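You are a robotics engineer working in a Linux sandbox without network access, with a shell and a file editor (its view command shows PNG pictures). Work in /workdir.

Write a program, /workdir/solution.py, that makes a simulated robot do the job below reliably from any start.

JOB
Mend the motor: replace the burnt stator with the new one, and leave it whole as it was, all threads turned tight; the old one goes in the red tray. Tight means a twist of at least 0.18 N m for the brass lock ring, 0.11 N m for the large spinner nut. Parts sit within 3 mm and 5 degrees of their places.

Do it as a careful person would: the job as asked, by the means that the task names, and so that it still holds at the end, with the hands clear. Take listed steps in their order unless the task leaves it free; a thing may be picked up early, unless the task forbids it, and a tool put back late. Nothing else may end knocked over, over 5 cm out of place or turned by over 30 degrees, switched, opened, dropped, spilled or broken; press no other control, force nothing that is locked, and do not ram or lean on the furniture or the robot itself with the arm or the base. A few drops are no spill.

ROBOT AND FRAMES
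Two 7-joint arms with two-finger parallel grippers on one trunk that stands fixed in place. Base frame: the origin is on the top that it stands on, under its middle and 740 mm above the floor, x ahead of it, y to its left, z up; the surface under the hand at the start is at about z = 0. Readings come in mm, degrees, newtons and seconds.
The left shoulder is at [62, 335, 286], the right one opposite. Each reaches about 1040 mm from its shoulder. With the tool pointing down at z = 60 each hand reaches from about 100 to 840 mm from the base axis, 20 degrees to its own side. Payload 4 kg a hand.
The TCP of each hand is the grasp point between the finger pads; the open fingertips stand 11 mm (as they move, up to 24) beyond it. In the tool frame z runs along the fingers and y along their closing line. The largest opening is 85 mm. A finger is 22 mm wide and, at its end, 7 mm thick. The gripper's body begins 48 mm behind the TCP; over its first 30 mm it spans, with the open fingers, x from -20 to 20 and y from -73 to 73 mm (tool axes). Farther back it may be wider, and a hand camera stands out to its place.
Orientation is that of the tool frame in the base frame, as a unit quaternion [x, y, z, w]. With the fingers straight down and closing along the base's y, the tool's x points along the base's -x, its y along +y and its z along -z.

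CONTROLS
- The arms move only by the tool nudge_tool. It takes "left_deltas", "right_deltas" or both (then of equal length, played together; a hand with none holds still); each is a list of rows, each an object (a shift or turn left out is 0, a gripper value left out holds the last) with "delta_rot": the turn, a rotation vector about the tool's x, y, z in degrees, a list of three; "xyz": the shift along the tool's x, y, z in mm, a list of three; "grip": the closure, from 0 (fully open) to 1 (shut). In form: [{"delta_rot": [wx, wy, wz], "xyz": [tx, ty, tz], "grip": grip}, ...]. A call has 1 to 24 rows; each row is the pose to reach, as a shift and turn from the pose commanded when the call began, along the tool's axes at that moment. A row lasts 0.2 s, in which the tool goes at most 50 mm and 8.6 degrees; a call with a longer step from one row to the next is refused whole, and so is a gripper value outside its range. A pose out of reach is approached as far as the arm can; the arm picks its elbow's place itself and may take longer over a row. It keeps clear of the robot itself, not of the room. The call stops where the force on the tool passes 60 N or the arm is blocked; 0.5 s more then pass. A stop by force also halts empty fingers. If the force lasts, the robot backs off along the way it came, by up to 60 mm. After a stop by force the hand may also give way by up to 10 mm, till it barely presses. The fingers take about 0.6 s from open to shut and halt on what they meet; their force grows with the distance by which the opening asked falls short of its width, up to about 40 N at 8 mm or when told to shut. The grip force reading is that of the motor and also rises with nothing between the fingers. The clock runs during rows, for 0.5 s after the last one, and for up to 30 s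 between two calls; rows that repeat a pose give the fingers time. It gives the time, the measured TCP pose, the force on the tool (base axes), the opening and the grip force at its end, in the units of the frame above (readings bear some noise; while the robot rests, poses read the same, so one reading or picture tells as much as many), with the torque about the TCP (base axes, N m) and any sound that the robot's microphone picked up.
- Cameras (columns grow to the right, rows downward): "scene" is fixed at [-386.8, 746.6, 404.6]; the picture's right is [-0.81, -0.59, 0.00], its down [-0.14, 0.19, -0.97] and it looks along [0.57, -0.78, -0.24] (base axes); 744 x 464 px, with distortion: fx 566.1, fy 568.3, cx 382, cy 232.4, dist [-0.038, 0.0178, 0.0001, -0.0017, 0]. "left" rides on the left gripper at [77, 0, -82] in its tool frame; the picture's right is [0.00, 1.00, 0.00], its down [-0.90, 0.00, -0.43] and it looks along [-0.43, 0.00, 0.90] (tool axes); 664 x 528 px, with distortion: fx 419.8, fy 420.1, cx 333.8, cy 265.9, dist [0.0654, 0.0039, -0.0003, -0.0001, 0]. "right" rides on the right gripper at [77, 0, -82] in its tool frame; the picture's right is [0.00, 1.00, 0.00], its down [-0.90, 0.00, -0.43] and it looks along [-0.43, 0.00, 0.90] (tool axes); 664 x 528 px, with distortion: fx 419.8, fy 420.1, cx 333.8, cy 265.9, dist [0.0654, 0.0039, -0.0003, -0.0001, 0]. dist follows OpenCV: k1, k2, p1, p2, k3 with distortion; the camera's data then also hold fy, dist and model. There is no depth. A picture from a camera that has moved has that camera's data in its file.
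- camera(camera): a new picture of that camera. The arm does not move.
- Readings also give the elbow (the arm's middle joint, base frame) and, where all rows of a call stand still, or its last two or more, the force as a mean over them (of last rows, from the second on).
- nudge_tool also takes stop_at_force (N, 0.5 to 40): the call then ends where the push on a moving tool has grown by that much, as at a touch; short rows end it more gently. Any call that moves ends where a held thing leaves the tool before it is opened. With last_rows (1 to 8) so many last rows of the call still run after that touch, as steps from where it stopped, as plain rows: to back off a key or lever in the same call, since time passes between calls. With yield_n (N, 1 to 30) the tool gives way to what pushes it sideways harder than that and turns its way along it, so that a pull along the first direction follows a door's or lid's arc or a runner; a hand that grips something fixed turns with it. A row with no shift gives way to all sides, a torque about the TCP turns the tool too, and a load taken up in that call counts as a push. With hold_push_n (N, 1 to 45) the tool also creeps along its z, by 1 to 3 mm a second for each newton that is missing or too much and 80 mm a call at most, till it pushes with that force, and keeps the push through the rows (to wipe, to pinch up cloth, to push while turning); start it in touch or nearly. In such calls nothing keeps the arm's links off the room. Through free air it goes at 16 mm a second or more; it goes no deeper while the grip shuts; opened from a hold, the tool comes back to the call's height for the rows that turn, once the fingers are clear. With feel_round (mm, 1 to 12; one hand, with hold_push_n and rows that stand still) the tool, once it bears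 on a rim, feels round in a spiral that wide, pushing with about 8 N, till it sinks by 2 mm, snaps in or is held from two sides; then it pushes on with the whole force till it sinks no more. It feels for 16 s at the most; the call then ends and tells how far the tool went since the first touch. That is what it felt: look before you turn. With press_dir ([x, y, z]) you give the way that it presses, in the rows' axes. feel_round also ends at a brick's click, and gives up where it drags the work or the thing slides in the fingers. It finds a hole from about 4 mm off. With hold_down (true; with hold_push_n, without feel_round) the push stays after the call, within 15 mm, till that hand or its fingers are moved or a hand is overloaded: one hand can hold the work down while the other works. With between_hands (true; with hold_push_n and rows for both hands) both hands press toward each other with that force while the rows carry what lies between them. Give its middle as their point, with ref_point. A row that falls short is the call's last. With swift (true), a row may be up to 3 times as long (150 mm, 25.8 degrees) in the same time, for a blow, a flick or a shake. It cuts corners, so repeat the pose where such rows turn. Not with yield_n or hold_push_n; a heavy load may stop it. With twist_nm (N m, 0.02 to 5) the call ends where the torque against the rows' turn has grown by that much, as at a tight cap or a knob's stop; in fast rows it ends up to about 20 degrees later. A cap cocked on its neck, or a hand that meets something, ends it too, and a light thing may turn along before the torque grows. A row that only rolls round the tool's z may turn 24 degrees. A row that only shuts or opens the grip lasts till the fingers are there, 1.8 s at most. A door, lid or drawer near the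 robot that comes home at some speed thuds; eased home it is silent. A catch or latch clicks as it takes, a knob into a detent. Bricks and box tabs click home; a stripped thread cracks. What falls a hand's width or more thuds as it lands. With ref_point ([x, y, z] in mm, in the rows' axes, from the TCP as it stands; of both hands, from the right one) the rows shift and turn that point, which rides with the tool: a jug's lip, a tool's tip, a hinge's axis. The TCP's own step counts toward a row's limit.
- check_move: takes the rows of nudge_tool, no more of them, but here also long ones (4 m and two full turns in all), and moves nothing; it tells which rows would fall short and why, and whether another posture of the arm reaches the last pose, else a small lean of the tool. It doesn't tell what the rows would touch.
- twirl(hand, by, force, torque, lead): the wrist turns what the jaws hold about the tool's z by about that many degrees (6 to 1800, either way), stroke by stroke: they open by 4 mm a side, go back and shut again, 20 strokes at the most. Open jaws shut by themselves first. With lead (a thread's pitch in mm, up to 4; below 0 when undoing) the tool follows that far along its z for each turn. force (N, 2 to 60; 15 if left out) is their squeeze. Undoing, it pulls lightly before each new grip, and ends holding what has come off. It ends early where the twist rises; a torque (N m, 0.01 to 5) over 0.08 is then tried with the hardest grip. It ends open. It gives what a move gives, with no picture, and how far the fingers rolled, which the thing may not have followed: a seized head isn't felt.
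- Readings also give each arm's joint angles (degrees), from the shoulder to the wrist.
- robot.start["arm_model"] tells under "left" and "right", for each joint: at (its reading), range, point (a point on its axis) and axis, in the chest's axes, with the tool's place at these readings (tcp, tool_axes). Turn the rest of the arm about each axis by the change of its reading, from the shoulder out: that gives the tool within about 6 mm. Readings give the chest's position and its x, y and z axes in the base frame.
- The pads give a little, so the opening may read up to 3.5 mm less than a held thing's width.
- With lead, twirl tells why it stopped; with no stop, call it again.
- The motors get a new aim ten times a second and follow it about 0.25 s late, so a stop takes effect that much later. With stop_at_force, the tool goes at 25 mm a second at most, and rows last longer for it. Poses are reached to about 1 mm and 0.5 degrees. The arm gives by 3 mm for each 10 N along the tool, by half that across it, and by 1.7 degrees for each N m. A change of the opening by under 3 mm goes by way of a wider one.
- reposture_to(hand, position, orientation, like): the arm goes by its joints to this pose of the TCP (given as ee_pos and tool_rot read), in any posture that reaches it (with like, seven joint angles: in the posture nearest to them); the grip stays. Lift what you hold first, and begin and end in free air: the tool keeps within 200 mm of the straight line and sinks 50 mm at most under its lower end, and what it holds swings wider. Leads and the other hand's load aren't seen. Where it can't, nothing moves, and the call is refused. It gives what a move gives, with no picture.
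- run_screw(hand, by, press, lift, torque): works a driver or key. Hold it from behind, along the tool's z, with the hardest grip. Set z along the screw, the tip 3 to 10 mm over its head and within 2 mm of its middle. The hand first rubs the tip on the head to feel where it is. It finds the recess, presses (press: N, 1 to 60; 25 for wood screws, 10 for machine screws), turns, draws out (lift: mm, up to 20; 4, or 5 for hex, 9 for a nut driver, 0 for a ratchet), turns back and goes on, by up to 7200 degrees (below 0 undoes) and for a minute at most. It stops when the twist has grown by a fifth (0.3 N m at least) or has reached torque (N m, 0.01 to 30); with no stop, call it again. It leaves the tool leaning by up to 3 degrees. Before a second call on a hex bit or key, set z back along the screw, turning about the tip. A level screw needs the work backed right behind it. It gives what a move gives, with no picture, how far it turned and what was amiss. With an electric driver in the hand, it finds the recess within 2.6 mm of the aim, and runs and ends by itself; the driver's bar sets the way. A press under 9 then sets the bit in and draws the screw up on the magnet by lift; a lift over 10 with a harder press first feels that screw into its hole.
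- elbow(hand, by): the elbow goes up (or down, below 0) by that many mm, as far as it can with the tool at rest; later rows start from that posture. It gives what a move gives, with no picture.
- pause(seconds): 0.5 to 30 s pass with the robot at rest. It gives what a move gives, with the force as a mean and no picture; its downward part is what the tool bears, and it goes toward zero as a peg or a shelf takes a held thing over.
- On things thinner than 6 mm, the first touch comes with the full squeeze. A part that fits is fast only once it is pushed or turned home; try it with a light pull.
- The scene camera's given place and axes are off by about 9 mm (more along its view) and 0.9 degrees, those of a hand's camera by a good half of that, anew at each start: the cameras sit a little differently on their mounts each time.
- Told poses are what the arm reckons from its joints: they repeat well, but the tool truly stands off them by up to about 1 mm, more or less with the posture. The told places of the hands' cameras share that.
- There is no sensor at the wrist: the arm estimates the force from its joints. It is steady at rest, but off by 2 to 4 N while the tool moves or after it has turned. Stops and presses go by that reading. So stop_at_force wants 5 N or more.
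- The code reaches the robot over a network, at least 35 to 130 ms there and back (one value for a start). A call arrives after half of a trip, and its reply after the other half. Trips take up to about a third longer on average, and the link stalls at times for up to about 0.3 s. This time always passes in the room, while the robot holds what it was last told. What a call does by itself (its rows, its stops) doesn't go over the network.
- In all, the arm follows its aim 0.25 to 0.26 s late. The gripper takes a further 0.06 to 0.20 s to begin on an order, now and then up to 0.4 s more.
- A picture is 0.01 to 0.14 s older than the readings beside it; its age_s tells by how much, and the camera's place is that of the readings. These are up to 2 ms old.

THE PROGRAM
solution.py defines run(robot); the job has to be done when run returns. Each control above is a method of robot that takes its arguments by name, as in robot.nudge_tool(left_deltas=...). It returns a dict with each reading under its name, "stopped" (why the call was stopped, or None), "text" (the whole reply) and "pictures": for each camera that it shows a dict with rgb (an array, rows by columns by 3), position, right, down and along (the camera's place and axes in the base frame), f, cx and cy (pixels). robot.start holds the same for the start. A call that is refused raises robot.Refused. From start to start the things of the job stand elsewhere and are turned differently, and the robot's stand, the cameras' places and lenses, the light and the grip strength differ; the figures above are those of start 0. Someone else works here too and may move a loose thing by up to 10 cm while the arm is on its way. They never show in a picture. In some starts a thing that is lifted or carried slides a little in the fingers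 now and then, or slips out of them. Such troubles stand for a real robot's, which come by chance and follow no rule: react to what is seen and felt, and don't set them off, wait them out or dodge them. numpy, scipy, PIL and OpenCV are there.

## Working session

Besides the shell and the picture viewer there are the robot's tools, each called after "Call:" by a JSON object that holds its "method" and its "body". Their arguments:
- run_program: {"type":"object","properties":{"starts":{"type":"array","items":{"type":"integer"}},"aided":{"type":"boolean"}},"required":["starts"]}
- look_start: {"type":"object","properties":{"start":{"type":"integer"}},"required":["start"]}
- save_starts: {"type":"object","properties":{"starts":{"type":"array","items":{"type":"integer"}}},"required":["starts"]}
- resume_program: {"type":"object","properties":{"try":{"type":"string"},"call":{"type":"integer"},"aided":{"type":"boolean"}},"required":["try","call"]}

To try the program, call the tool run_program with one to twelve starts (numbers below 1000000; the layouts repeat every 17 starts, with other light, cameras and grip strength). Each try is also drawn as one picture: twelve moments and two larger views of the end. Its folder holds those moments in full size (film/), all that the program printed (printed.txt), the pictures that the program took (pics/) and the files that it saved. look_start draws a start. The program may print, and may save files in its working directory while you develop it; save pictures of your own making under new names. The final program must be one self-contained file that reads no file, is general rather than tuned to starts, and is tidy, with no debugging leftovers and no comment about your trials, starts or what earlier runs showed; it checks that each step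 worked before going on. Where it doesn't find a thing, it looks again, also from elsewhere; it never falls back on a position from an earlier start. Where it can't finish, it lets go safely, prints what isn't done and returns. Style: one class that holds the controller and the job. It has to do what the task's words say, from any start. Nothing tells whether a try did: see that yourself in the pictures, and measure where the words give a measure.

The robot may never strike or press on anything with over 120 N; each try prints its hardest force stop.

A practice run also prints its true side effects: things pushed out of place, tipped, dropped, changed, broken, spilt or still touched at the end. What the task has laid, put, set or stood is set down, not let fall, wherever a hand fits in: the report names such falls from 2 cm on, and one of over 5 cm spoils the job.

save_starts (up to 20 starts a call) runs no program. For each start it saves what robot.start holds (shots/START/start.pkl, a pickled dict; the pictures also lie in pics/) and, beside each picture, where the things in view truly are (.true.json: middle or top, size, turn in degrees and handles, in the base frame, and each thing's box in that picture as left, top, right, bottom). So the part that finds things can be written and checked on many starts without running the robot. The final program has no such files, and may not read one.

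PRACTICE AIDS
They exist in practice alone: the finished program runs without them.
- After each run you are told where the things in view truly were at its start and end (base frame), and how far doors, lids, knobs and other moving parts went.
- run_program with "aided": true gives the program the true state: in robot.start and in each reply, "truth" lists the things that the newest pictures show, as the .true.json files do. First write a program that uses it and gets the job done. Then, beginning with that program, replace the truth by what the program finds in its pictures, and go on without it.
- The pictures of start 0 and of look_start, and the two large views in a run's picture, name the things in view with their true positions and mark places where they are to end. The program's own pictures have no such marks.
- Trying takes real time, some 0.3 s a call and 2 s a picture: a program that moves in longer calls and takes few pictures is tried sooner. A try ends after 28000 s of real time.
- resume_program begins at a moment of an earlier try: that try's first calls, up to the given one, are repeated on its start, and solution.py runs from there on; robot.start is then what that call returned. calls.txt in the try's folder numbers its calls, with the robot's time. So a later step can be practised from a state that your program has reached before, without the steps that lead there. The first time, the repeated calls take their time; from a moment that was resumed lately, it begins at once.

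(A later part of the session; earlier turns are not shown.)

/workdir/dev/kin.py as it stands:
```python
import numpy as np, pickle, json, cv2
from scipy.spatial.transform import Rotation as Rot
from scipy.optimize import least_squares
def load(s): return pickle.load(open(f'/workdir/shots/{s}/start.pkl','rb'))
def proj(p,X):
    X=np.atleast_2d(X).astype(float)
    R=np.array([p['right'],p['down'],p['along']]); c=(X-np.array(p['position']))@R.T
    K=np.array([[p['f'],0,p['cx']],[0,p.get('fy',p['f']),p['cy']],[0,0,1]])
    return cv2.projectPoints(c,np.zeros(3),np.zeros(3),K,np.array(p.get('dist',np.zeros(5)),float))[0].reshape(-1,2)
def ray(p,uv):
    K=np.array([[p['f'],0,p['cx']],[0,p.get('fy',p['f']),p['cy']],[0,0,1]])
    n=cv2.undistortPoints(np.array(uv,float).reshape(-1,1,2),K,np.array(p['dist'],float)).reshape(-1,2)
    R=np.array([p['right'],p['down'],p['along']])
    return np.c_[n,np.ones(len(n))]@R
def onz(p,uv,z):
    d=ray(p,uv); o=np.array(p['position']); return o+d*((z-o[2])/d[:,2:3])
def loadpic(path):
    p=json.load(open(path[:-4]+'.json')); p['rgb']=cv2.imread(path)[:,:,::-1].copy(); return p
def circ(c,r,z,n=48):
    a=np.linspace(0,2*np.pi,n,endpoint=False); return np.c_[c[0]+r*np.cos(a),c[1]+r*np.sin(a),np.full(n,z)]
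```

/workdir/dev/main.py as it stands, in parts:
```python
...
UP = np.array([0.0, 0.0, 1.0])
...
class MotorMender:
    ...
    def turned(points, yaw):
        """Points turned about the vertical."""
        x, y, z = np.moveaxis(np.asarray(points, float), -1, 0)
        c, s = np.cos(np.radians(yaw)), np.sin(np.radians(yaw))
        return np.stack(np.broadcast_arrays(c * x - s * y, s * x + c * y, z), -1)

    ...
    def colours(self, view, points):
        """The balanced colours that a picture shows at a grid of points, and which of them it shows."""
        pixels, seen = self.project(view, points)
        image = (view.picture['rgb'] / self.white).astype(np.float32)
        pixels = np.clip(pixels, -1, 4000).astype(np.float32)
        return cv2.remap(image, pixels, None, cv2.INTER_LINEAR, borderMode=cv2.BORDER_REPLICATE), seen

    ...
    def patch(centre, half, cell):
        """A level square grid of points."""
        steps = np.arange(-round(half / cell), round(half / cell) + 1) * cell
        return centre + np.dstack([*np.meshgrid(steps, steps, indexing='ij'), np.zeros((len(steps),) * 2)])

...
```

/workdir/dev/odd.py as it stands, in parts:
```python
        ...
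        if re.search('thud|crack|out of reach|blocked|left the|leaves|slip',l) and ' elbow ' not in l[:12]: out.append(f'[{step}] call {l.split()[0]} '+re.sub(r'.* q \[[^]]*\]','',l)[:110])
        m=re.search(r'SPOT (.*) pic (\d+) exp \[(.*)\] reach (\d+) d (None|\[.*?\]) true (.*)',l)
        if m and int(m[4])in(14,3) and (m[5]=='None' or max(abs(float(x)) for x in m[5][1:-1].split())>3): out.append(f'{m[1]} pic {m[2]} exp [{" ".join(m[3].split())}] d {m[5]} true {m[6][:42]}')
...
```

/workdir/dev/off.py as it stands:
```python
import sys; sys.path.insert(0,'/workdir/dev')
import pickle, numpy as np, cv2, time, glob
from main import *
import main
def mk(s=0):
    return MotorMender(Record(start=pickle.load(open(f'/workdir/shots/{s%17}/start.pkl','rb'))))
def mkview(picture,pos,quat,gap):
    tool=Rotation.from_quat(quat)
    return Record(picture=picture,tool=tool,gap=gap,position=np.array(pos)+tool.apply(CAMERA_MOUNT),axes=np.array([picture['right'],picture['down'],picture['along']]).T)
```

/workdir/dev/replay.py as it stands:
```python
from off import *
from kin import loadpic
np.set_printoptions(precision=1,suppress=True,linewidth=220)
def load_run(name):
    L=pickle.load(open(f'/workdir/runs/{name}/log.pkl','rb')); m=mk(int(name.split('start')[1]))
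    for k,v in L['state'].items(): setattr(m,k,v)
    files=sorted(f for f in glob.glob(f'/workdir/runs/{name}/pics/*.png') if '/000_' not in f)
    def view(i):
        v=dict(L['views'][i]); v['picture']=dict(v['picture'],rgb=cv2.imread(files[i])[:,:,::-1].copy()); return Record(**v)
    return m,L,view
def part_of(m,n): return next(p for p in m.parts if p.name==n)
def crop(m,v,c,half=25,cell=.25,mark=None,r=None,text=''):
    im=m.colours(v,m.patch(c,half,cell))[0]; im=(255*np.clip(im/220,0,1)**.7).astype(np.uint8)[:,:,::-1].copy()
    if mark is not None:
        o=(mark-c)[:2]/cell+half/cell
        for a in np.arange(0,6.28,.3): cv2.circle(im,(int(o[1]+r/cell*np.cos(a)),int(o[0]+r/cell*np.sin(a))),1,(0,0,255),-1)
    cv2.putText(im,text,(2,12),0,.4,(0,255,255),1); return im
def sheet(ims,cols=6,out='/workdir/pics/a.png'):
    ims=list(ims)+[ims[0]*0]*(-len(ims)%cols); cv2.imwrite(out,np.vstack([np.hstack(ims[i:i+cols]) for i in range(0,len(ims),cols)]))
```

View /workdir/runs/035_start16/film.png

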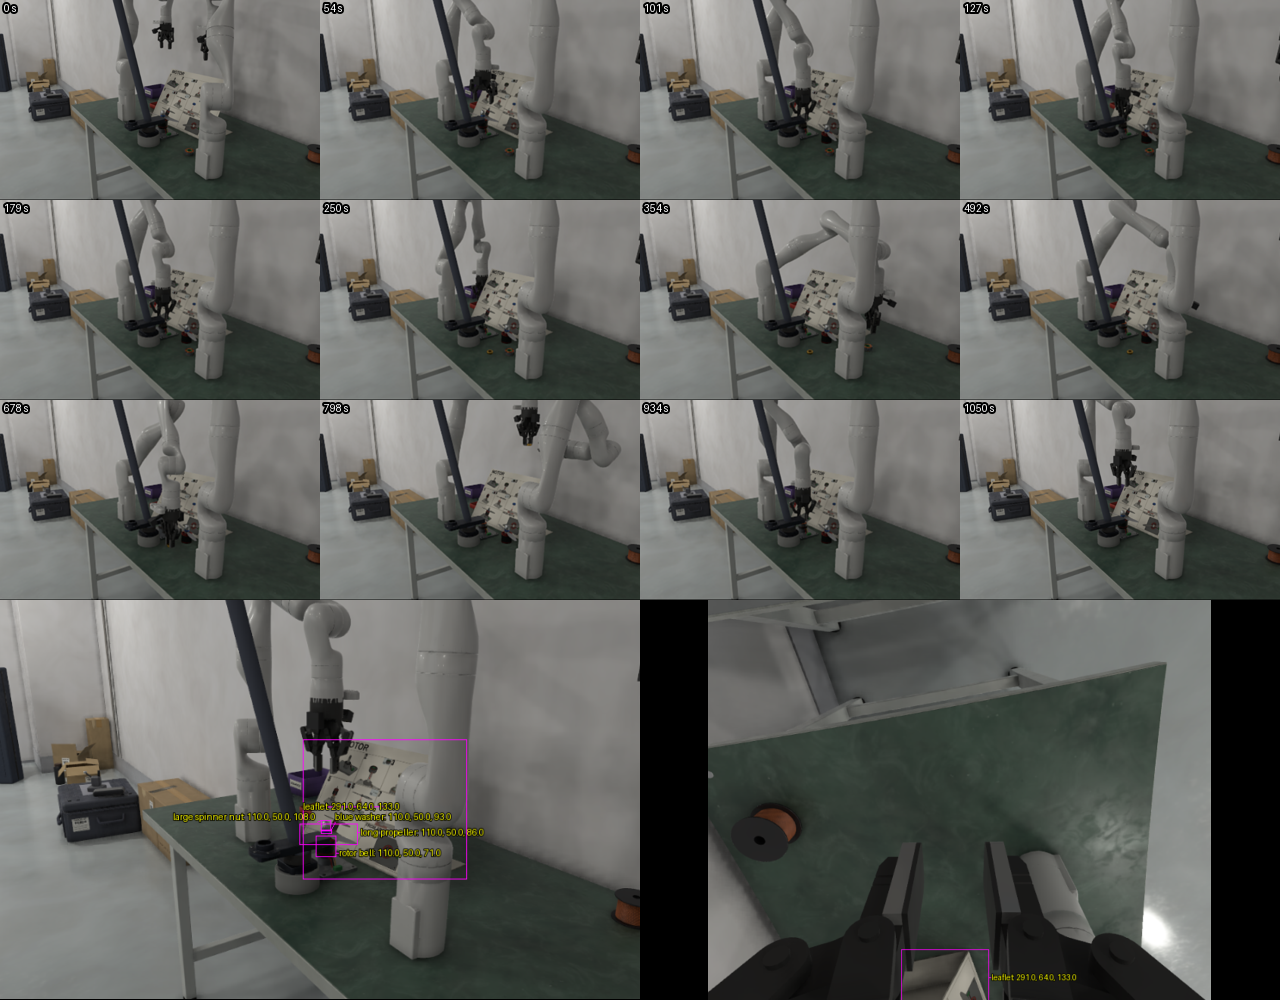

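Call:
{"method": "run_program", "body": {"starts": [13,22,26,28,40,44,52,55,59,61], "aided": true}}

```text
start 13: the program ran to its end; ended at 275 s after 134 calls; force stops 0; side effects: none; picture: runs/036_start13/film.png
truly, at the start (base frame, mm): new stator middle [28.0, -232.0, 9.0], turned -111.0 degrees; long propeller middle [60.0, -100.0, 86.0], turned -75.0 degrees; rotor bell middle [60.0, -100.0, 71.0], turned -90.0 degrees; large spinner nut middle [60.0, -100.0, 108.0], turned -90.0 degrees; scrap top [294.0, 279.0, 4.0], turned 143.0 degrees; leaflet middle [264.0, -121.0, 133.0], turned -94.0 degrees
truly, at the end (base frame, mm): new stator middle [29.0, -232.0, 9.0], turned -111.0 degrees; long propeller middle [135.0, 74.0, 49.0], turned -87.0 degrees; blue washer middle [135.0, 74.0, 56.0], turned -102.0 degrees; brass lock ring middle [103.0, -214.0, 5.0], turned 119.0 degrees; rotor bell middle [135.0, 74.0, 34.0], turned -102.0 degrees; large spinner nut middle [135.0, 74.0, 71.0], turned -102.0 degrees; burnt stator middle [297.0, 280.0, 13.0], turned 30.0 degrees; scrap top [294.0, 279.0, 4.0], turned 143.0 degrees; leaflet middle [264.0, -121.0, 133.0], turned -94.0 degrees
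Stopped: there is no room to set the new stator down. Not done: fit the new stator, fit the collar, fit the lock ring, tighten the lock ring, fit the rotor, tighten the spinner nut.
calls 134 pics 20 cpu 23

start 22: the program ran to its end; ended at 988 s after 501 calls; force stops 0; side effects: none; picture: runs/036_start22/film.png
truly, at the start (base frame, mm): new stator middle [214.0, -268.0, 9.0], turned 24.0 degrees; long propeller middle [160.0, -100.0, 86.0], turned -75.0 degrees; blue washer middle [160.0, -100.0, 93.0], turned -90.0 degrees; rotor bell middle [160.0, -100.0, 71.0], turned -90.0 degrees; large spinner nut middle [160.0, -100.0, 108.0], turned -90.0 degrees; scrap top [417.0, 265.0, 4.0], turned 134.0 degrees; leaflet middle [408.0, -210.0, 133.0], turned -98.0 degrees; red tray middle [417.0, 265.0, 14.0], turned 134.0 degrees
truly, at the end (base frame, mm): new stator middle [160.0, -100.0, 48.0], turned 35.0 degrees; white spacer collar middle [160.0, -100.0, 60.0], turned -63.0 degrees; long propeller middle [160.0, -100.0, 86.0], turned -76.0 degrees; blue washer middle [160.0, -100.0, 93.0], turned -91.0 degrees; brass lock ring middle [160.0, -100.0, 67.0], turned 9.0 degrees; rotor bell middle [160.0, -100.0, 71.0], turned -91.0 degrees; large spinner nut middle [160.0, -100.0, 108.0], turned -91.0 degrees; burnt stator middle [418.0, 267.0, 13.0], turned -121.0 degrees; scrap top [417.0, 265.0, 4.0], turned 134.0 degrees; leaflet middle [408.0, -210.0, 133.0], turned -98.0 degrees
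The lock ring held 0.34 N m.
The spinner nut held 0.15 N m.
The motor is mended.
calls 501 pics 90 cpu 60

start 26: the program ran to its end; ended at 1050 s after 545 calls; force stops 0; side effects: none; picture: runs/036_start26/film.png
truly, at the start (base frame, mm): new stator middle [-6.0, -244.0, 9.0], turned -9.0 degrees; long propeller middle [110.0, 50.0, 86.0], turned -75.0 degrees; blue washer middle [110.0, 50.0, 93.0], turned -90.0 degrees; rotor bell middle [110.0, 50.0, 71.0], turned -90.0 degrees; large spinner nut middle [110.0, 50.0, 108.0], turned -90.0 degrees; scrap top [382.0, 353.0, 4.0], turned 131.0 degrees; leaflet middle [355.0, 14.0, 133.0], turned -96.0 degrees; red tray middle [382.0, 353.0, 14.0], turned 131.0 degrees; purple stock bin middle [450.0, 630.0, 35.0], turned -86.0 degrees
truly, at the end (base frame, mm): new stator middle [110.0, 50.0, 48.0], turned 6.0 degrees; white spacer collar middle [109.0, 51.0, 60.0], turned 175.0 degrees; long propeller middle [110.0, 50.0, 86.0], turned -76.0 degrees; blue washer middle [110.0, 50.0, 93.0], turned -91.0 degrees; brass lock ring middle [110.0, 50.0, 67.0], turned 130.0 degrees; rotor bell middle [110.0, 50.0, 71.0], turned -91.0 degrees; large spinner nut middle [110.0, 50.0, 108.0], turned -90.0 degrees; burnt stator middle [381.0, 354.0, 13.0], turned -60.0 degrees; scrap top [382.0, 353.0, 4.0], turned 131.0 degrees; leaflet middle [355.0, 14.0, 133.0], turned -96.0 degrees
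The lock ring held 0.50 N m.
The spinner nut held 0.15 N m.
The motor is mended.
calls 545 pics 84 cpu 55

start 28: the program ran to its end; ended at 1077 s after 554 calls; force stops 0; side effects: none; picture: runs/036_start28/film.png
truly, at the start (base frame, mm): long propeller middle [110.0, 50.0, 86.0], turned -75.0 degrees; blue washer middle [110.0, 50.0, 93.0], turned -90.0 degrees; rotor bell middle [110.0, 50.0, 71.0], turned -90.0 degrees; large spinner nut middle [110.0, 50.0, 108.0], turned -90.0 degrees; scrap top [471.0, 409.0, 4.0], turned 153.0 degrees; leaflet middle [349.0, 66.0, 133.0], turned -73.0 degrees; purple stock bin middle [450.0, 630.0, 35.0], turned -86.0 degrees; red tray middle [471.0, 409.0, 14.0], turned 153.0 degrees
truly, at the end (base frame, mm): new stator middle [110.0, 50.0, 48.0], turned 15.0 degrees; white spacer collar middle [110.0, 50.0, 60.0], turned -130.0 degrees; long propeller middle [110.0, 50.0, 86.0], turned -76.0 degrees; blue washer middle [110.0, 50.0, 93.0], turned -91.0 degrees; brass lock ring middle [110.0, 50.0, 67.0], turned -161.0 degrees; rotor bell middle [110.0, 50.0, 71.0], turned -91.0 degrees; large spinner nut middle [110.0, 50.0, 108.0], turned -91.0 degrees; burnt stator middle [471.0, 408.0, 13.0], turned -90.0 degrees; scrap top [471.0, 409.0, 4.0], turned 153.0 degrees; leaflet middle [349.0, 66.0, 133.0], turned -73.0 degrees
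The lock ring held 0.35 N m.
The spinner nut held 0.15 N m.
The motor is mended.
calls 554 pics 83 cpu 55

start 40: the program ran to its end; ended at 1152 s after 636 calls; force stops 0; side effects: none; picture: runs/036_start40/film.png
truly, at the start (base frame, mm): new stator middle [85.0, -239.0, 9.0], turned -104.0 degrees; long propeller middle [110.0, -50.0, 86.0], turned -75.0 degrees; rotor bell middle [110.0, -50.0, 71.0], turned -90.0 degrees; large spinner nut middle [110.0, -50.0, 108.0], turned -90.0 degrees; scrap top [331.0, 305.0, 4.0], turned 139.0 degrees; leaflet middle [403.0, -47.0, 133.0], turned -73.0 degrees; red tray middle [331.0, 305.0, 14.0], turned 139.0 degrees
truly, at the end (base frame, mm): new stator middle [109.0, -50.0, 48.0], turned 178.0 degrees; white spacer collar middle [109.0, -50.0, 60.0], turned -101.0 degrees; long propeller middle [110.0, -50.0, 86.0], turned -77.0 degrees; blue washer middle [110.0, -50.0, 93.0], turned -92.0 degrees; brass lock ring middle [110.0, -50.0, 67.0], turned -167.0 degrees; rotor bell middle [110.0, -50.0, 71.0], turned -92.0 degrees; large spinner nut middle [110.0, -50.0, 108.0], turned -91.0 degrees; burnt stator middle [330.0, 305.0, 13.0], turned -117.0 degrees; scrap top [331.0, 305.0, 4.0], turned 139.0 degrees; leaflet middle [403.0, -47.0, 133.0], turned -73.0 degrees
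The lock ring held 0.49 N m.
The spinner nut held 0.15 N m.
The motor is mended.
calls 636 pics 98 cpu 66

start 44: the program ran to its end; ended at 946 s after 479 calls; force stops 0; side effects: none; picture: runs/036_start44/film.png
truly, at the start (base frame, mm): new stator middle [156.0, -244.0, 9.0], turned 179.0 degrees; long propeller middle [160.0, -100.0, 86.0], turned -75.0 degrees; blue washer middle [160.0, -100.0, 93.0], turned -90.0 degrees; rotor bell middle [160.0, -100.0, 71.0], turned -90.0 degrees; large spinner nut middle [160.0, -100.0, 108.0], turned -90.0 degrees; scrap top [441.0, 161.0, 4.0], turned 178.0 degrees; leaflet middle [365.0, -228.0, 133.0], turned -95.0 degrees; red tray middle [441.0, 161.0, 14.0], turned 178.0 degrees
truly, at the end (base frame, mm): new stator middle [160.0, -100.0, 48.0], turned -76.0 degrees; white spacer collar middle [160.0, -100.0, 60.0], turned -79.0 degrees; long propeller middle [160.0, -100.0, 86.0], turned -75.0 degrees; blue washer middle [160.0, -100.0, 93.0], turned -90.0 degrees; brass lock ring middle [160.0, -100.0, 67.0], turned -13.0 degrees; rotor bell middle [160.0, -100.0, 71.0], turned -90.0 degrees; large spinner nut middle [160.0, -100.0, 108.0], turned -90.0 degrees; burnt stator middle [439.0, 160.0, 13.0], turned -90.0 degrees; scrap top [441.0, 161.0, 4.0], turned 178.0 degrees; leaflet middle [365.0, -228.0, 133.0], turned -95.0 degrees
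The lock ring held 0.42 N m.
The spinner nut held 0.15 N m.
The motor is mended.
calls 479 pics 80 cpu 52

start 52: the program ran to its end; ended at 969 s after 496 calls; force stops 0; side effects: none; picture: runs/036_start52/film.png
truly, at the start (base frame, mm): new stator middle [-1.0, -220.0, 9.0], turned 156.0 degrees; long propeller middle [160.0, -100.0, 86.0], turned -75.0 degrees; blue washer middle [160.0, -100.0, 93.0], turned -90.0 degrees; rotor bell middle [160.0, -100.0, 71.0], turned -90.0 degrees; large spinner nut middle [160.0, -100.0, 108.0], turned -90.0 degrees; scrap top [388.0, 253.0, 4.0], turned 149.0 degrees; orange wire reel middle [530.0, -660.0, 25.0], turned -90.0 degrees; leaflet middle [327.0, -166.0, 133.0], turned -90.0 degrees; red tray middle [388.0, 253.0, 14.0], turned 149.0 degrees
truly, at the end (base frame, mm): new stator middle [160.0, -100.0, 48.0], turned -153.0 degrees; white spacer collar middle [160.0, -100.0, 60.0], turned -158.0 degrees; long propeller middle [160.0, -100.0, 86.0], turned -76.0 degrees; blue washer middle [160.0, -100.0, 93.0], turned -91.0 degrees; brass lock ring middle [160.0, -100.0, 67.0], turned -36.0 degrees; rotor bell middle [160.0, -100.0, 71.0], turned -91.0 degrees; large spinner nut middle [160.0, -100.0, 108.0], turned -91.0 degrees; burnt stator middle [387.0, 252.0, 13.0], turned -120.0 degrees; scrap top [388.0, 253.0, 4.0], turned 149.0 degrees; leaflet middle [327.0, -166.0, 133.0], turned -90.0 degrees
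The lock ring held 0.24 N m.
The spinner nut held 0.15 N m.
The motor is mended.
calls 496 pics 80 cpu 53

start 55: the program ran to its end; ended at 287 s after 151 calls; force stops 0; side effects: none; picture: runs/036_start55/film.png
truly, at the start (base frame, mm): new stator middle [36.0, -190.0, 9.0], turned -73.0 degrees; long propeller middle [160.0, 0.0, 86.0], turned -75.0 degrees; blue washer middle [160.0, 0.0, 93.0], turned -90.0 degrees; rotor bell middle [160.0, 0.0, 71.0], turned -90.0 degrees; large spinner nut middle [160.0, 0.0, 108.0], turned -90.0 degrees; scrap top [405.0, 252.0, 4.0], turned 139.0 degrees; leaflet middle [443.0, -114.0, 133.0], turned -84.0 degrees; red tray middle [405.0, 252.0, 14.0], turned 139.0 degrees
truly, at the end (base frame, mm): new stator middle [246.0, 137.0, 9.0], turned 113.0 degrees; white spacer collar middle [101.0, -150.0, 3.0], turned -92.0 degrees; long propeller middle [262.0, -22.0, 49.0], turned -75.0 degrees; blue washer middle [262.0, -22.0, 56.0], turned -90.0 degrees; brass lock ring middle [165.0, -117.0, 5.0], turned -28.0 degrees; rotor bell middle [262.0, -22.0, 34.0], turned -90.0 degrees; large spinner nut middle [262.0, -22.0, 71.0], turned -90.0 degrees; burnt stator middle [404.0, 254.0, 13.0], turned -119.0 degrees; scrap top [405.0, 252.0, 4.0], turned 139.0 degrees; red tray middle [405.0, 252.0, 14.0], turned 139.0 degrees; leaflet middle [443.0, -114.0, 133.0], turned -84.0 degrees
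Stopped: it found no way there; nothing moved. Not done: fit the new stator, fit the collar, fit the lock ring, tighten the lock ring, fit the rotor, tighten the spinner nut.
calls 151 pics 24 cpu 25

start 59: the program ran to its end; ended at 273 s after 137 calls; force stops 0; side effects: none; picture: runs/036_start59/film.png
truly, at the start (base frame, mm): new stator middle [119.0, -231.0, 9.0], turned -96.0 degrees; long propeller middle [160.0, 0.0, 86.0], turned -75.0 degrees; blue washer middle [160.0, 0.0, 93.0], turned -90.0 degrees; rotor bell middle [160.0, 0.0, 71.0], turned -90.0 degrees; large spinner nut middle [160.0, 0.0, 108.0], turned -90.0 degrees; scrap top [358.0, 402.0, 4.0], turned 176.0 degrees; leaflet middle [397.0, -32.0, 133.0], turned -93.0 degrees; red tray middle [358.0, 402.0, 14.0], turned 176.0 degrees
truly, at the end (base frame, mm): new stator middle [231.0, -133.0, 9.0], turned 93.0 degrees; white spacer collar middle [102.0, -151.0, 3.0], turned -90.0 degrees; long propeller middle [230.0, 122.0, 49.0], turned -75.0 degrees; brass lock ring middle [166.0, -118.0, 5.0], turned -45.0 degrees; burnt stator middle [358.0, 402.0, 13.0], turned -90.0 degrees; scrap top [358.0, 402.0, 4.0], turned 176.0 degrees; leaflet middle [397.0, -32.0, 133.0], turned -93.0 degrees
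Stopped: the arm was stopped on its way. Not done: fit the new stator, fit the collar, fit the lock ring, tighten the lock ring, fit the rotor, tighten the spinner nut.
calls 137 pics 20 cpu 24

start 61: the program ran to its end; ended at 930 s after 475 calls; force stops 0; side effects: none; picture: runs/036_start61/film.png
truly, at the start (base frame, mm): new stator middle [156.0, -244.0, 9.0], turned 179.0 degrees; long propeller middle [160.0, -100.0, 86.0], turned -75.0 degrees; rotor bell middle [160.0, -100.0, 71.0], turned -90.0 degrees; large spinner nut middle [160.0, -100.0, 108.0], turned -90.0 degrees; burnt stator middle [160.0, -100.0, 48.0], turned -90.0 degrees; scrap top [441.0, 161.0, 4.0], turned 178.0 degrees; red tray middle [441.0, 161.0, 14.0], turned 178.0 degrees; leaflet middle [365.0, -228.0, 133.0], turned -95.0 degrees; orange wire reel middle [530.0, -660.0, 25.0], turned -90.0 degrees
truly, at the end (base frame, mm): new stator middle [160.0, -100.0, 48.0], turned 146.0 degrees; white spacer collar middle [160.0, -100.0, 60.0], turned 79.0 degrees; long propeller middle [160.0, -100.0, 86.0], turned -76.0 degrees; blue washer middle [160.0, -100.0, 93.0], turned -91.0 degrees; brass lock ring middle [160.0, -100.0, 67.0], turned -46.0 degrees; rotor bell middle [160.0, -100.0, 71.0], turned -91.0 degrees; large spinner nut middle [160.0, -100.0, 108.0], turned -91.0 degrees; leaflet middle [365.0, -228.0, 133.0], turned -95.0 degrees
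The lock ring held 0.25 N m.
The spinner nut held 0.15 N m.
The motor is mended.
calls 475 pics 80 cpu 53
```

```bash
cd /workdir/dev; for r in 13 55 59; do echo == $r; tail -n 32 ../runs/036_start$r/log.txt | cut -c1-250 | sed 's/ gf [0-9.]*//; s/ Tz [-0-9.]*//'; done
```

```text
== 13
119 nudge l 10  t 247.7 [214.4, 238.9, 113.8] az -29.4 F [2.3, -0.7, 0.1] gap 53.9 q [53, 14, 28, 140, -9, 40, 11]
120 nudge l 10  t 250.3 [152.1, 95.2, 112.5] az -72.5 F [-0.6, 1.4, 0.4] gap 53.9 q [76, 18, 8, 131, -3, 40, 7]
121 nudge l 14  t 253.7 [96.9, -125.5, 110.7] az -144.2 F [-4.1, 0.7, 1.6] gap 53.9 q [81, 35, -9, 98, 11, 50, 48]
122 nudge l 13  t 256.9 [24.9, -229.3, 110.3] az 136.7 F [-9.1, 3.0, 5.1] gap 53.9 q [83, 44, -25, 85, 33, 53, 102]
123 camera pic 16
   SPOT new stator pic 16 exp [  26.8 -231.    -0. ] reach 14 d [-0.3  0. ] true ([28.0, -232.0, 9.0], 0.0, 'tilt', 0, 'yaw', -111.0)
124 nudge l 6  t 258.9 [24.1, -229.0, 46.0] az 136.8 F [-9.3, 4.3, 5.4] gap 53.9 q [85, 49, -23, 88, 37, 46, 98]
125 nudge l 10 {'stop_at_force': 12} t 261.5 [24.6, -228.5, 25.5] az 136.8 F [0.1, -0.6, -0.7] gap 53.9 q [85, 51, -22, 88, 38, 43, 97]
126 nudge l 1  t 263.2 [24.7, -228.4, 25.8] az 136.8 F [0.3, -0.8, -0.1] gap 39.6 q [85, 51, -22, 88, 38, 43, 97]
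127 camera pic 17
   SPOT new stator pic 17 exp [  26.5 -231.    -0. ] reach 8 d [0.7 0.3] true ([28.0, -231.0, 9.0], 0.0, 'tilt', 0, 'yaw', -111.0)
128 nudge l 4  t 264.8 [24.7, -229.0, 47.7] az 136.7 F [-2.1, -0.2, -1.7] gap 39.6 q [85, 49, -23, 88, 37, 46, 98]
< pick_loose True
> upside_down
129 camera pic 18
   SPOT new stator pic 18 exp [  26.4 -231.6   21.9] reach 10 d [1.2 0.3] true ([28.0, -232.0, 31.0], 22.0, 'tilt', 0, 'yaw', -111.0)
< upside_down False
> best_pose   
< best_pose [  24.7 -228.4   55.8 -223.4  -10. ]
130 nudge l 2  t 266.2 [25.6, -228.8, 55.2] az 136.7 F [-0.7, -0.1, -1.6] gap 39.6 q [85, 48, -22, 88, 35, 46, 99]
> upside_down
131 camera pic 19
   SPOT new stator pic 19 exp [  27.3 -231.4   29.4] reach 10 d [1.1 0.3] true ([29.0, -231.0, 38.0], 29.0, 'tilt', 0, 'yaw', -111.0)
< upside_down False
> put_aside
> best_pose   
> withdraw
> put_aside
> best_pose   
132 nudge l 14 {'stop_at_force': 7} t 271.0 [25.7, -229.4, 25.7] az 136.8 F [1.3, -0.2, 2.3] gap 39.6 q [86, 51, -20, 88, 37, 43, 97]
133 nudge l 1  t 272.4 [25.7, -229.4, 25.7] az 136.7 F [0.2, -0.6, -0.8] gap 53.7 q [86, 51, -21, 88, 37, 43, 97]
134 nudge l 11  t 274.6 [25.4, -228.8, 190.5] az 136.7 F [-0.7, 0.8, 1.8] gap 53.7 q [82, 39, -29, 79, 29, 64, 106] left hand out of reach, approached as far as the arm can: row 8 (row 8: the arm would meet the other arm; short by 22.
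== 55
< put_aside True
FLIP new stator
> pick_loose new stator
> best_pose    
< best_pose [249.5 133.4  24.4 -55.8   0. ]
134 nudge l 4  t 255.7 [248.9, 133.4, 109.1] az -55.5 F [-0.5, 1.7, -1.7] gap 54.4 q [64, 16, 22, 134, -12, 31, 23]
135 camera pic 21
   SPOT new stator pic 21 exp [245.5 139.2   0. ] reach 14 d [0. 0.] true ([245.0, 140.0, 9.0], 0.0, 'tilt', 0, 'yaw', -3.0)
136 nudge l 6  t 257.6 [249.1, 134.0, 45.1] az -55.5 F [-0.4, 1.6, -1.7] gap 54.4 q [55, 28, 12, 138, -21, 16, 32]
137 nudge l 10 {'stop_at_force': 12} t 260.2 [249.6, 133.7, 24.9] az -55.5 F [1.3, -0.9, 2.6] gap 54.4 q [51, 32, 8, 139, -23, 11, 34]
138 nudge l 1  t 261.4 [249.3, 133.9, 23.8] az -56.1 F [0.2, -1.4, 1.3] gap 39.4 q [51, 32, 7, 139, -23, 10, 34]
139 camera pic 22
   SPOT new stator pic 22 exp [245.6 139.3   0. ] reach 8 d [0.  0.1] true ([245.0, 140.0, 9.0], 0.0, 'tilt', 0, 'yaw', -2.0)
140 nudge l 4  t 263.0 [249.6, 134.1, 46.1] az -56.1 F [-0.2, -1.9, -1.6] gap 39.4 q [56, 28, 14, 138, -24, 16, 36]
< pick_loose True
> turn_over
141 nudge l 13  t 266.4 [288.0, 78.5, 253.4] az 7.3 F [0.8, -0.6, 0.9] gap 39.4 q [79, 8, 36, 110, -6, 64, -48]
142 nudge l 13  t 269.6 [339.7, 6.8, 435.1] az 90.0 F [-0.5, -0.1, -0.9] gap 39.4 q [82, 20, 54, 65, -16, 102, -124]
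> withdraw
> put_aside
> best_pose   
< best_pose [249.2 143.7  23.8  60.   -0.1]
144 nudge l 13  t 273.4 [270.6, 111.1, 244.1] az 67.2 F [0.6, -1.4, 1.5] gap 39.4 q [90, 4, 47, 116, -3, 61, -108]
145 nudge l 13  t 277.3 [249.5, 143.8, 46.4] az 60.1 F [0.5, -2.3, -0.6] gap 39.4 q [64, 28, 26, 140, -41, 19, -61]
146 nudge l 11 {'stop_at_force': 7} t 280.1 [250.2, 143.1, 23.9] az 60.1 F [0.5, 1.2, 2.9] gap 39.4 q [58, 32, 18, 140, -47, 13, -56] stopped in row 11 (left hand): the force on the tool changed by as much as was asked; the commanded 
147 nudge l 2 {'stop_at_force': 7} t 281.0 [250.1, 143.1, 23.9] az 60.1 F [-0.1, 0.9, 3.4] gap 39.4 q [57, 32, 17, 141, -48, 12, -56]
148 nudge l 1  t 282.4 [250.1, 143.1, 23.9] az 60.1 F [0.4, 0.3, -0.8] gap 54.1 q [58, 32, 18, 140, -47, 13, -56]
149 nudge l 7  t 284.4 [249.7, 142.7, 108.0] az 60.1 F [-1.2, 0.0, -3.0] gap 54.1 q [79, 18, 43, 136, -24, 32, -77]
150 camera pic 23
   SPOT new stator pic 23 exp [246. 138.   0.] reach 14 d [ 0.3 -1.1] true ([246.0, 137.0, 9.0], 0.0, 'tilt', 0, 'yaw', 113.0)
< put_aside True
151 nudge l 8  t 286.8 [249.6, 142.5, 259.8] az 60.1 F [-0.3, 0.4, -2.9] gap 53.7 q [93, -5, 46, 119, 4, 64, -109]
== 59
119 nudge l 6  t 240.3 [118.8, -230.3, 45.0] az 15.9 F [-0.4, 0.6, 0.5] gap 54.0 q [84, 50, 1, 80, 0, 51, -99]
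120 nudge l 10 {'stop_at_force': 12} t 242.9 [119.0, -230.9, 23.7] az 15.9 F [-0.1, 0.0, 0.7] gap 54.0 q [84, 52, 1, 80, -1, 48, -99]
121 nudge l 1  t 244.6 [118.8, -230.6, 24.1] az 15.7 F [-0.6, 1.5, 0.7] gap 39.6 q [84, 52, 1, 80, 0, 48, -99]
122 camera pic 17
   SPOT new stator pic 17 exp [ 119.1 -230.4    0. ] reach 8 d [-0.1 -0.4] true ([119.0, -231.0, 9.0], 0.0, 'tilt', 0, 'yaw', -96.0)
123 nudge l 4  t 246.2 [118.9, -230.8, 46.3] az 15.7 F [-0.5, 0.2, -1.8] gap 39.6 q [84, 50, 1, 80, 0, 50, -99]
< pick_loose True
> upside_down
124 camera pic 18
   SPOT new stator pic 18 exp [ 119.2 -230.6   22.2] reach 10 d [ 0.  -0.4] true ([120.0, -231.0, 31.0], 22.0, 'tilt', 0, 'yaw', -96.0)
< upside_down False
> best_pose   
< best_pose [ 118.8 -230.3   54.1  -34.     0.2]
125 nudge l 20  t 251.2 [126.6, -228.3, 49.6] az -35.3 F [1.3, -0.1, -1.9] gap 39.6 q [76, 50, -13, 80, 13, 51, -57] left hand out of reach, approached as far as the arm can: row 19 (row 19: the arm would meet the robot's body; short
126 nudge l 3  t 252.6 [126.7, -228.2, 79.4] az -35.3 F [1.0, 0.2, -1.2] gap 39.6 q [76, 48, -13, 79, 12, 55, -57]
127 nudge l 3  t 253.7 [126.6, -228.3, 79.2] az -35.3 F [1.0, 0.5, -1.1] gap 39.6 q [76, 48, -13, 79, 12, 55, -57] left hand out of reach, approached as far as the arm can: row 1 (row 1: the arm would meet the robot's body; short by 
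128 nudge l 3  t 254.9 [126.7, -228.0, 109.0] az -35.3 F [1.3, 0.2, -1.2] gap 39.6 q [76, 46, -14, 77, 12, 58, -56]
129 nudge l 5  t 256.1 [126.7, -228.0, 109.2] az -35.3 F [1.3, 0.2, -1.1] gap 39.6 q [76, 46, -14, 77, 12, 58, -56] left hand out of reach, approached as far as the arm can: row 1 (row 1: the arm would meet the robot's body; short by
130 nudge l 3  t 257.2 [126.4, -228.6, 124.1] az -35.4 F [0.6, -0.5, -1.9] gap 39.6 q [76, 45, -14, 76, 11, 60, -56] left hand out of reach, approached as far as the arm can: row 2 (row 2: the arm would meet the other arm; short by 1
> withdraw
> put_aside
> best_pose   
< best_pose [ 230.3 -133.8   24.1 -155.4    0.2]
131 nudge l 19  t 262.3 [230.1, -132.7, 47.2] az -155.0 F [1.0, -1.7, -3.5] gap 39.6 q [44, 52, -43, 95, 43, 52, 51]
132 elbow l 0 {'by': 300} t 264.7 [230.3, -132.8, 47.5] az -155.0 F [2.0, -0.9, -4.1] gap 39.6 q [70, 43, 0, 96, 0, 42, 85] left hand out of reach, approached as far as the arm can: row 1
133 nudge l 11 {'stop_at_force': 7} t 267.6 [230.1, -132.4, 24.1] az -155.0 F [-0.7, 1.3, 2.2] gap 39.6 q [70, 46, 0, 96, 0, 39, 85]
134 nudge l 1  t 268.6 [230.0, -132.5, 22.9] az -155.0 F [-0.4, 0.2, 0.0] gap 54.8 q [70, 45, 0, 97, 1, 38, 85]
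135 nudge l 7  t 270.6 [230.1, -132.8, 108.3] az -155.0 F [-0.3, -0.5, 0.8] gap 54.8 q [70, 37, 0, 93, 0, 50, 85]
136 camera pic 19
   SPOT new stator pic 19 exp [ 230. -134.    0.] reach 14 d [0.2 1.9] true ([231.0, -133.0, 9.0], 0.0, 'tilt', 0, 'yaw', 93.0)
< put_aside True
137 nudge l 8  t 273.1 [230.3, -132.8, 260.6] az -155.0 F [0.5, -0.5, 0.4] gap 54.8 q [70, 27, 0, 79, 0, 74, 85]
```

```bash
cd /workdir/dev; export OMP_NUM_THREADS=1; cat > t24.py <<'E'
from replay import *
import os,sys,re
out=[]
for f in sorted(glob.glob('../runs/03[5-9]*/log.pkl')+glob.glob('../runs/04*/log.pkl')):
    run=f.split('/')[2]
    m,L,view=load_run(run)
    state={}; lab={}
    for ln in open(f[:-3]+'txt'):
        if ln.startswith('FLIPPED'): n=ln[8:].strip(); state[n]=not state.get(n,False)
        g=re.match(r'   SPOT (.*) pic (\d+)',ln)
        if g: lab[g[1],int(g[2])]=state.get(g[1],False)
    for idx,name,foot,reach,r,t,held in L['spots']:
        if name in('new stator','lock ring','collar') and r is not None and reach<15 and foot[2]<38:
            flip=lab[name,idx]
            if t:
                if 8<t['tilt']<172: continue
                if flip!=(t['tilt']>90): print('label?',run,name,idx); flip=t['tilt']>90
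            v=view(idx); ax=v.tool.as_matrix(); tilt=np.degrees(np.arctan2(ax[2,0],-ax[2,2]))
            p=part_of(m,name); c=r+UP*p.face
            d=v.position-c; head=np.degrees(np.arctan2(d[1],d[0])); obl=np.degrees(np.arctan2(np.hypot(d[0],d[1]),d[2]))
            im,seen=m.colours(v,c+m.turned(m.patch(np.zeros(3),16,0.1),head))
            out.append(dict(run=run,idx=idx,name=name,flip=flip,im=np.clip(im,0,255).astype(np.uint8),obl=obl,tilt=tilt,z=foot[2],reach=reach,held=held))
pickle.dump(out,open('flipset2.pkl','wb'))
import collections
print(collections.Counter((o['name'],o['flip'],o['held']) for o in out))
rng=np.random.default_rng(0); ims=[]
for name,flip,n in (('new stator',True,12),('lock ring',True,6),('collar',True,12),('collar',False,6)):
    S=[o for o in out if o['name']==name and o['flip']==flip and o['reach']==10]
    for k in rng.permutation(len(S))[:n]:
        o=S[k]; im=(255*np.clip(o['im']/220,0,1)**.7).astype(np.uint8)[:,:,::-1]; im=cv2.resize(im,(200,200),interpolation=cv2.INTER_AREA)
        cv2.putText(im,f"{int(flip)} {o['run'][4:]} {o['obl']:.0f} z{o['z']:.0f}",(2,12),0,.4,(0,255,255),1); ims.append(im)
sheet(ims)
E
python t24.py
```

```text
label? 035_start16 new stator 23
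label? 035_start16 new stator 31
label? 035_start16 collar 43
label? 035_start16 collar 51
label? 035_start16 lock ring 63
label? 035_start16 lock ring 71
label? 035_start3 new stator 31
label? 035_start3 collar 54
label? 035_start3 lock ring 74
label? 036_start22 new stator 23
label? 036_start22 new stator 24
label? 036_start22 new stator 25
label? 036_start22 new stator 26
label? 036_start22 new stator 27
label? 036_start22 new stator 28
label? 036_start22 new stator 29
label? 036_start22 new stator 30
label? 036_start22 new stator 31
label? 036_start22 new stator 32
label? 036_start22 new stator 33
label? 036_start22 new stator 34
label? 036_start22 new stator 35
label? 036_start22 new stator 37
label? 036_start22 new stator 38
label? 036_start22 collar 57
label? 036_start22 lock ring 77
label? 036_start26 new stator 23
label? 036_start26 new stator 24
label? 036_start26 new stator 25
label? 036_start26 new stator 26
label? 036_start26 new stator 27
label? 036_start26 new stator 28
label? 036_start26 new stator 29
label? 036_start26 new stator 30
label? 036_start26 new stator 32
label? 036_start26 new stator 33
label? 036_start26 collar 43
label? 036_start26 collar 51
label? 036_start26 lock ring 71
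label? 036_start28 new stator 23
label? 036_start28 new stator 31
label? 036_start28 collar 51
label? 036_start28 lock ring 66
label? 036_start28 lock ring 74
label? 036_start40 new stator 33
label? 036_start40 collar 61
label? 036_start40 collar 69
label? 036_start40 lock ring 81
label? 036_start40 lock ring 89
label? 036_start44 new stator 31
label? 036_start44 collar 43
label? 036_start44 collar 51
label? 036_start44 lock ring 63
label? 036_start44 lock ring 71
label? 036_start52 new stator 31
label? 036_start52 collar 51
label? 036_start52 lock ring 71
label? 036_start61 new stator 23
label? 036_start61 new stator 31
label? 036_start61 collar 51
label? 036_start61 lock ring 71
Counter({('new stator', False, False): 80, ('lock ring', False, False): 66, ('new stator', False, True): 66, ('collar', False, False): 64, ('lock ring', False, True): 46, ('collar', False, True): 45, ('collar', True, True): 36, ('lock ring', True, True): 36, ('collar', True, False): 32, ('lock ring', True, False): 31, ('new stator', True, True): 30, ('new stator', True, False): 28})
```

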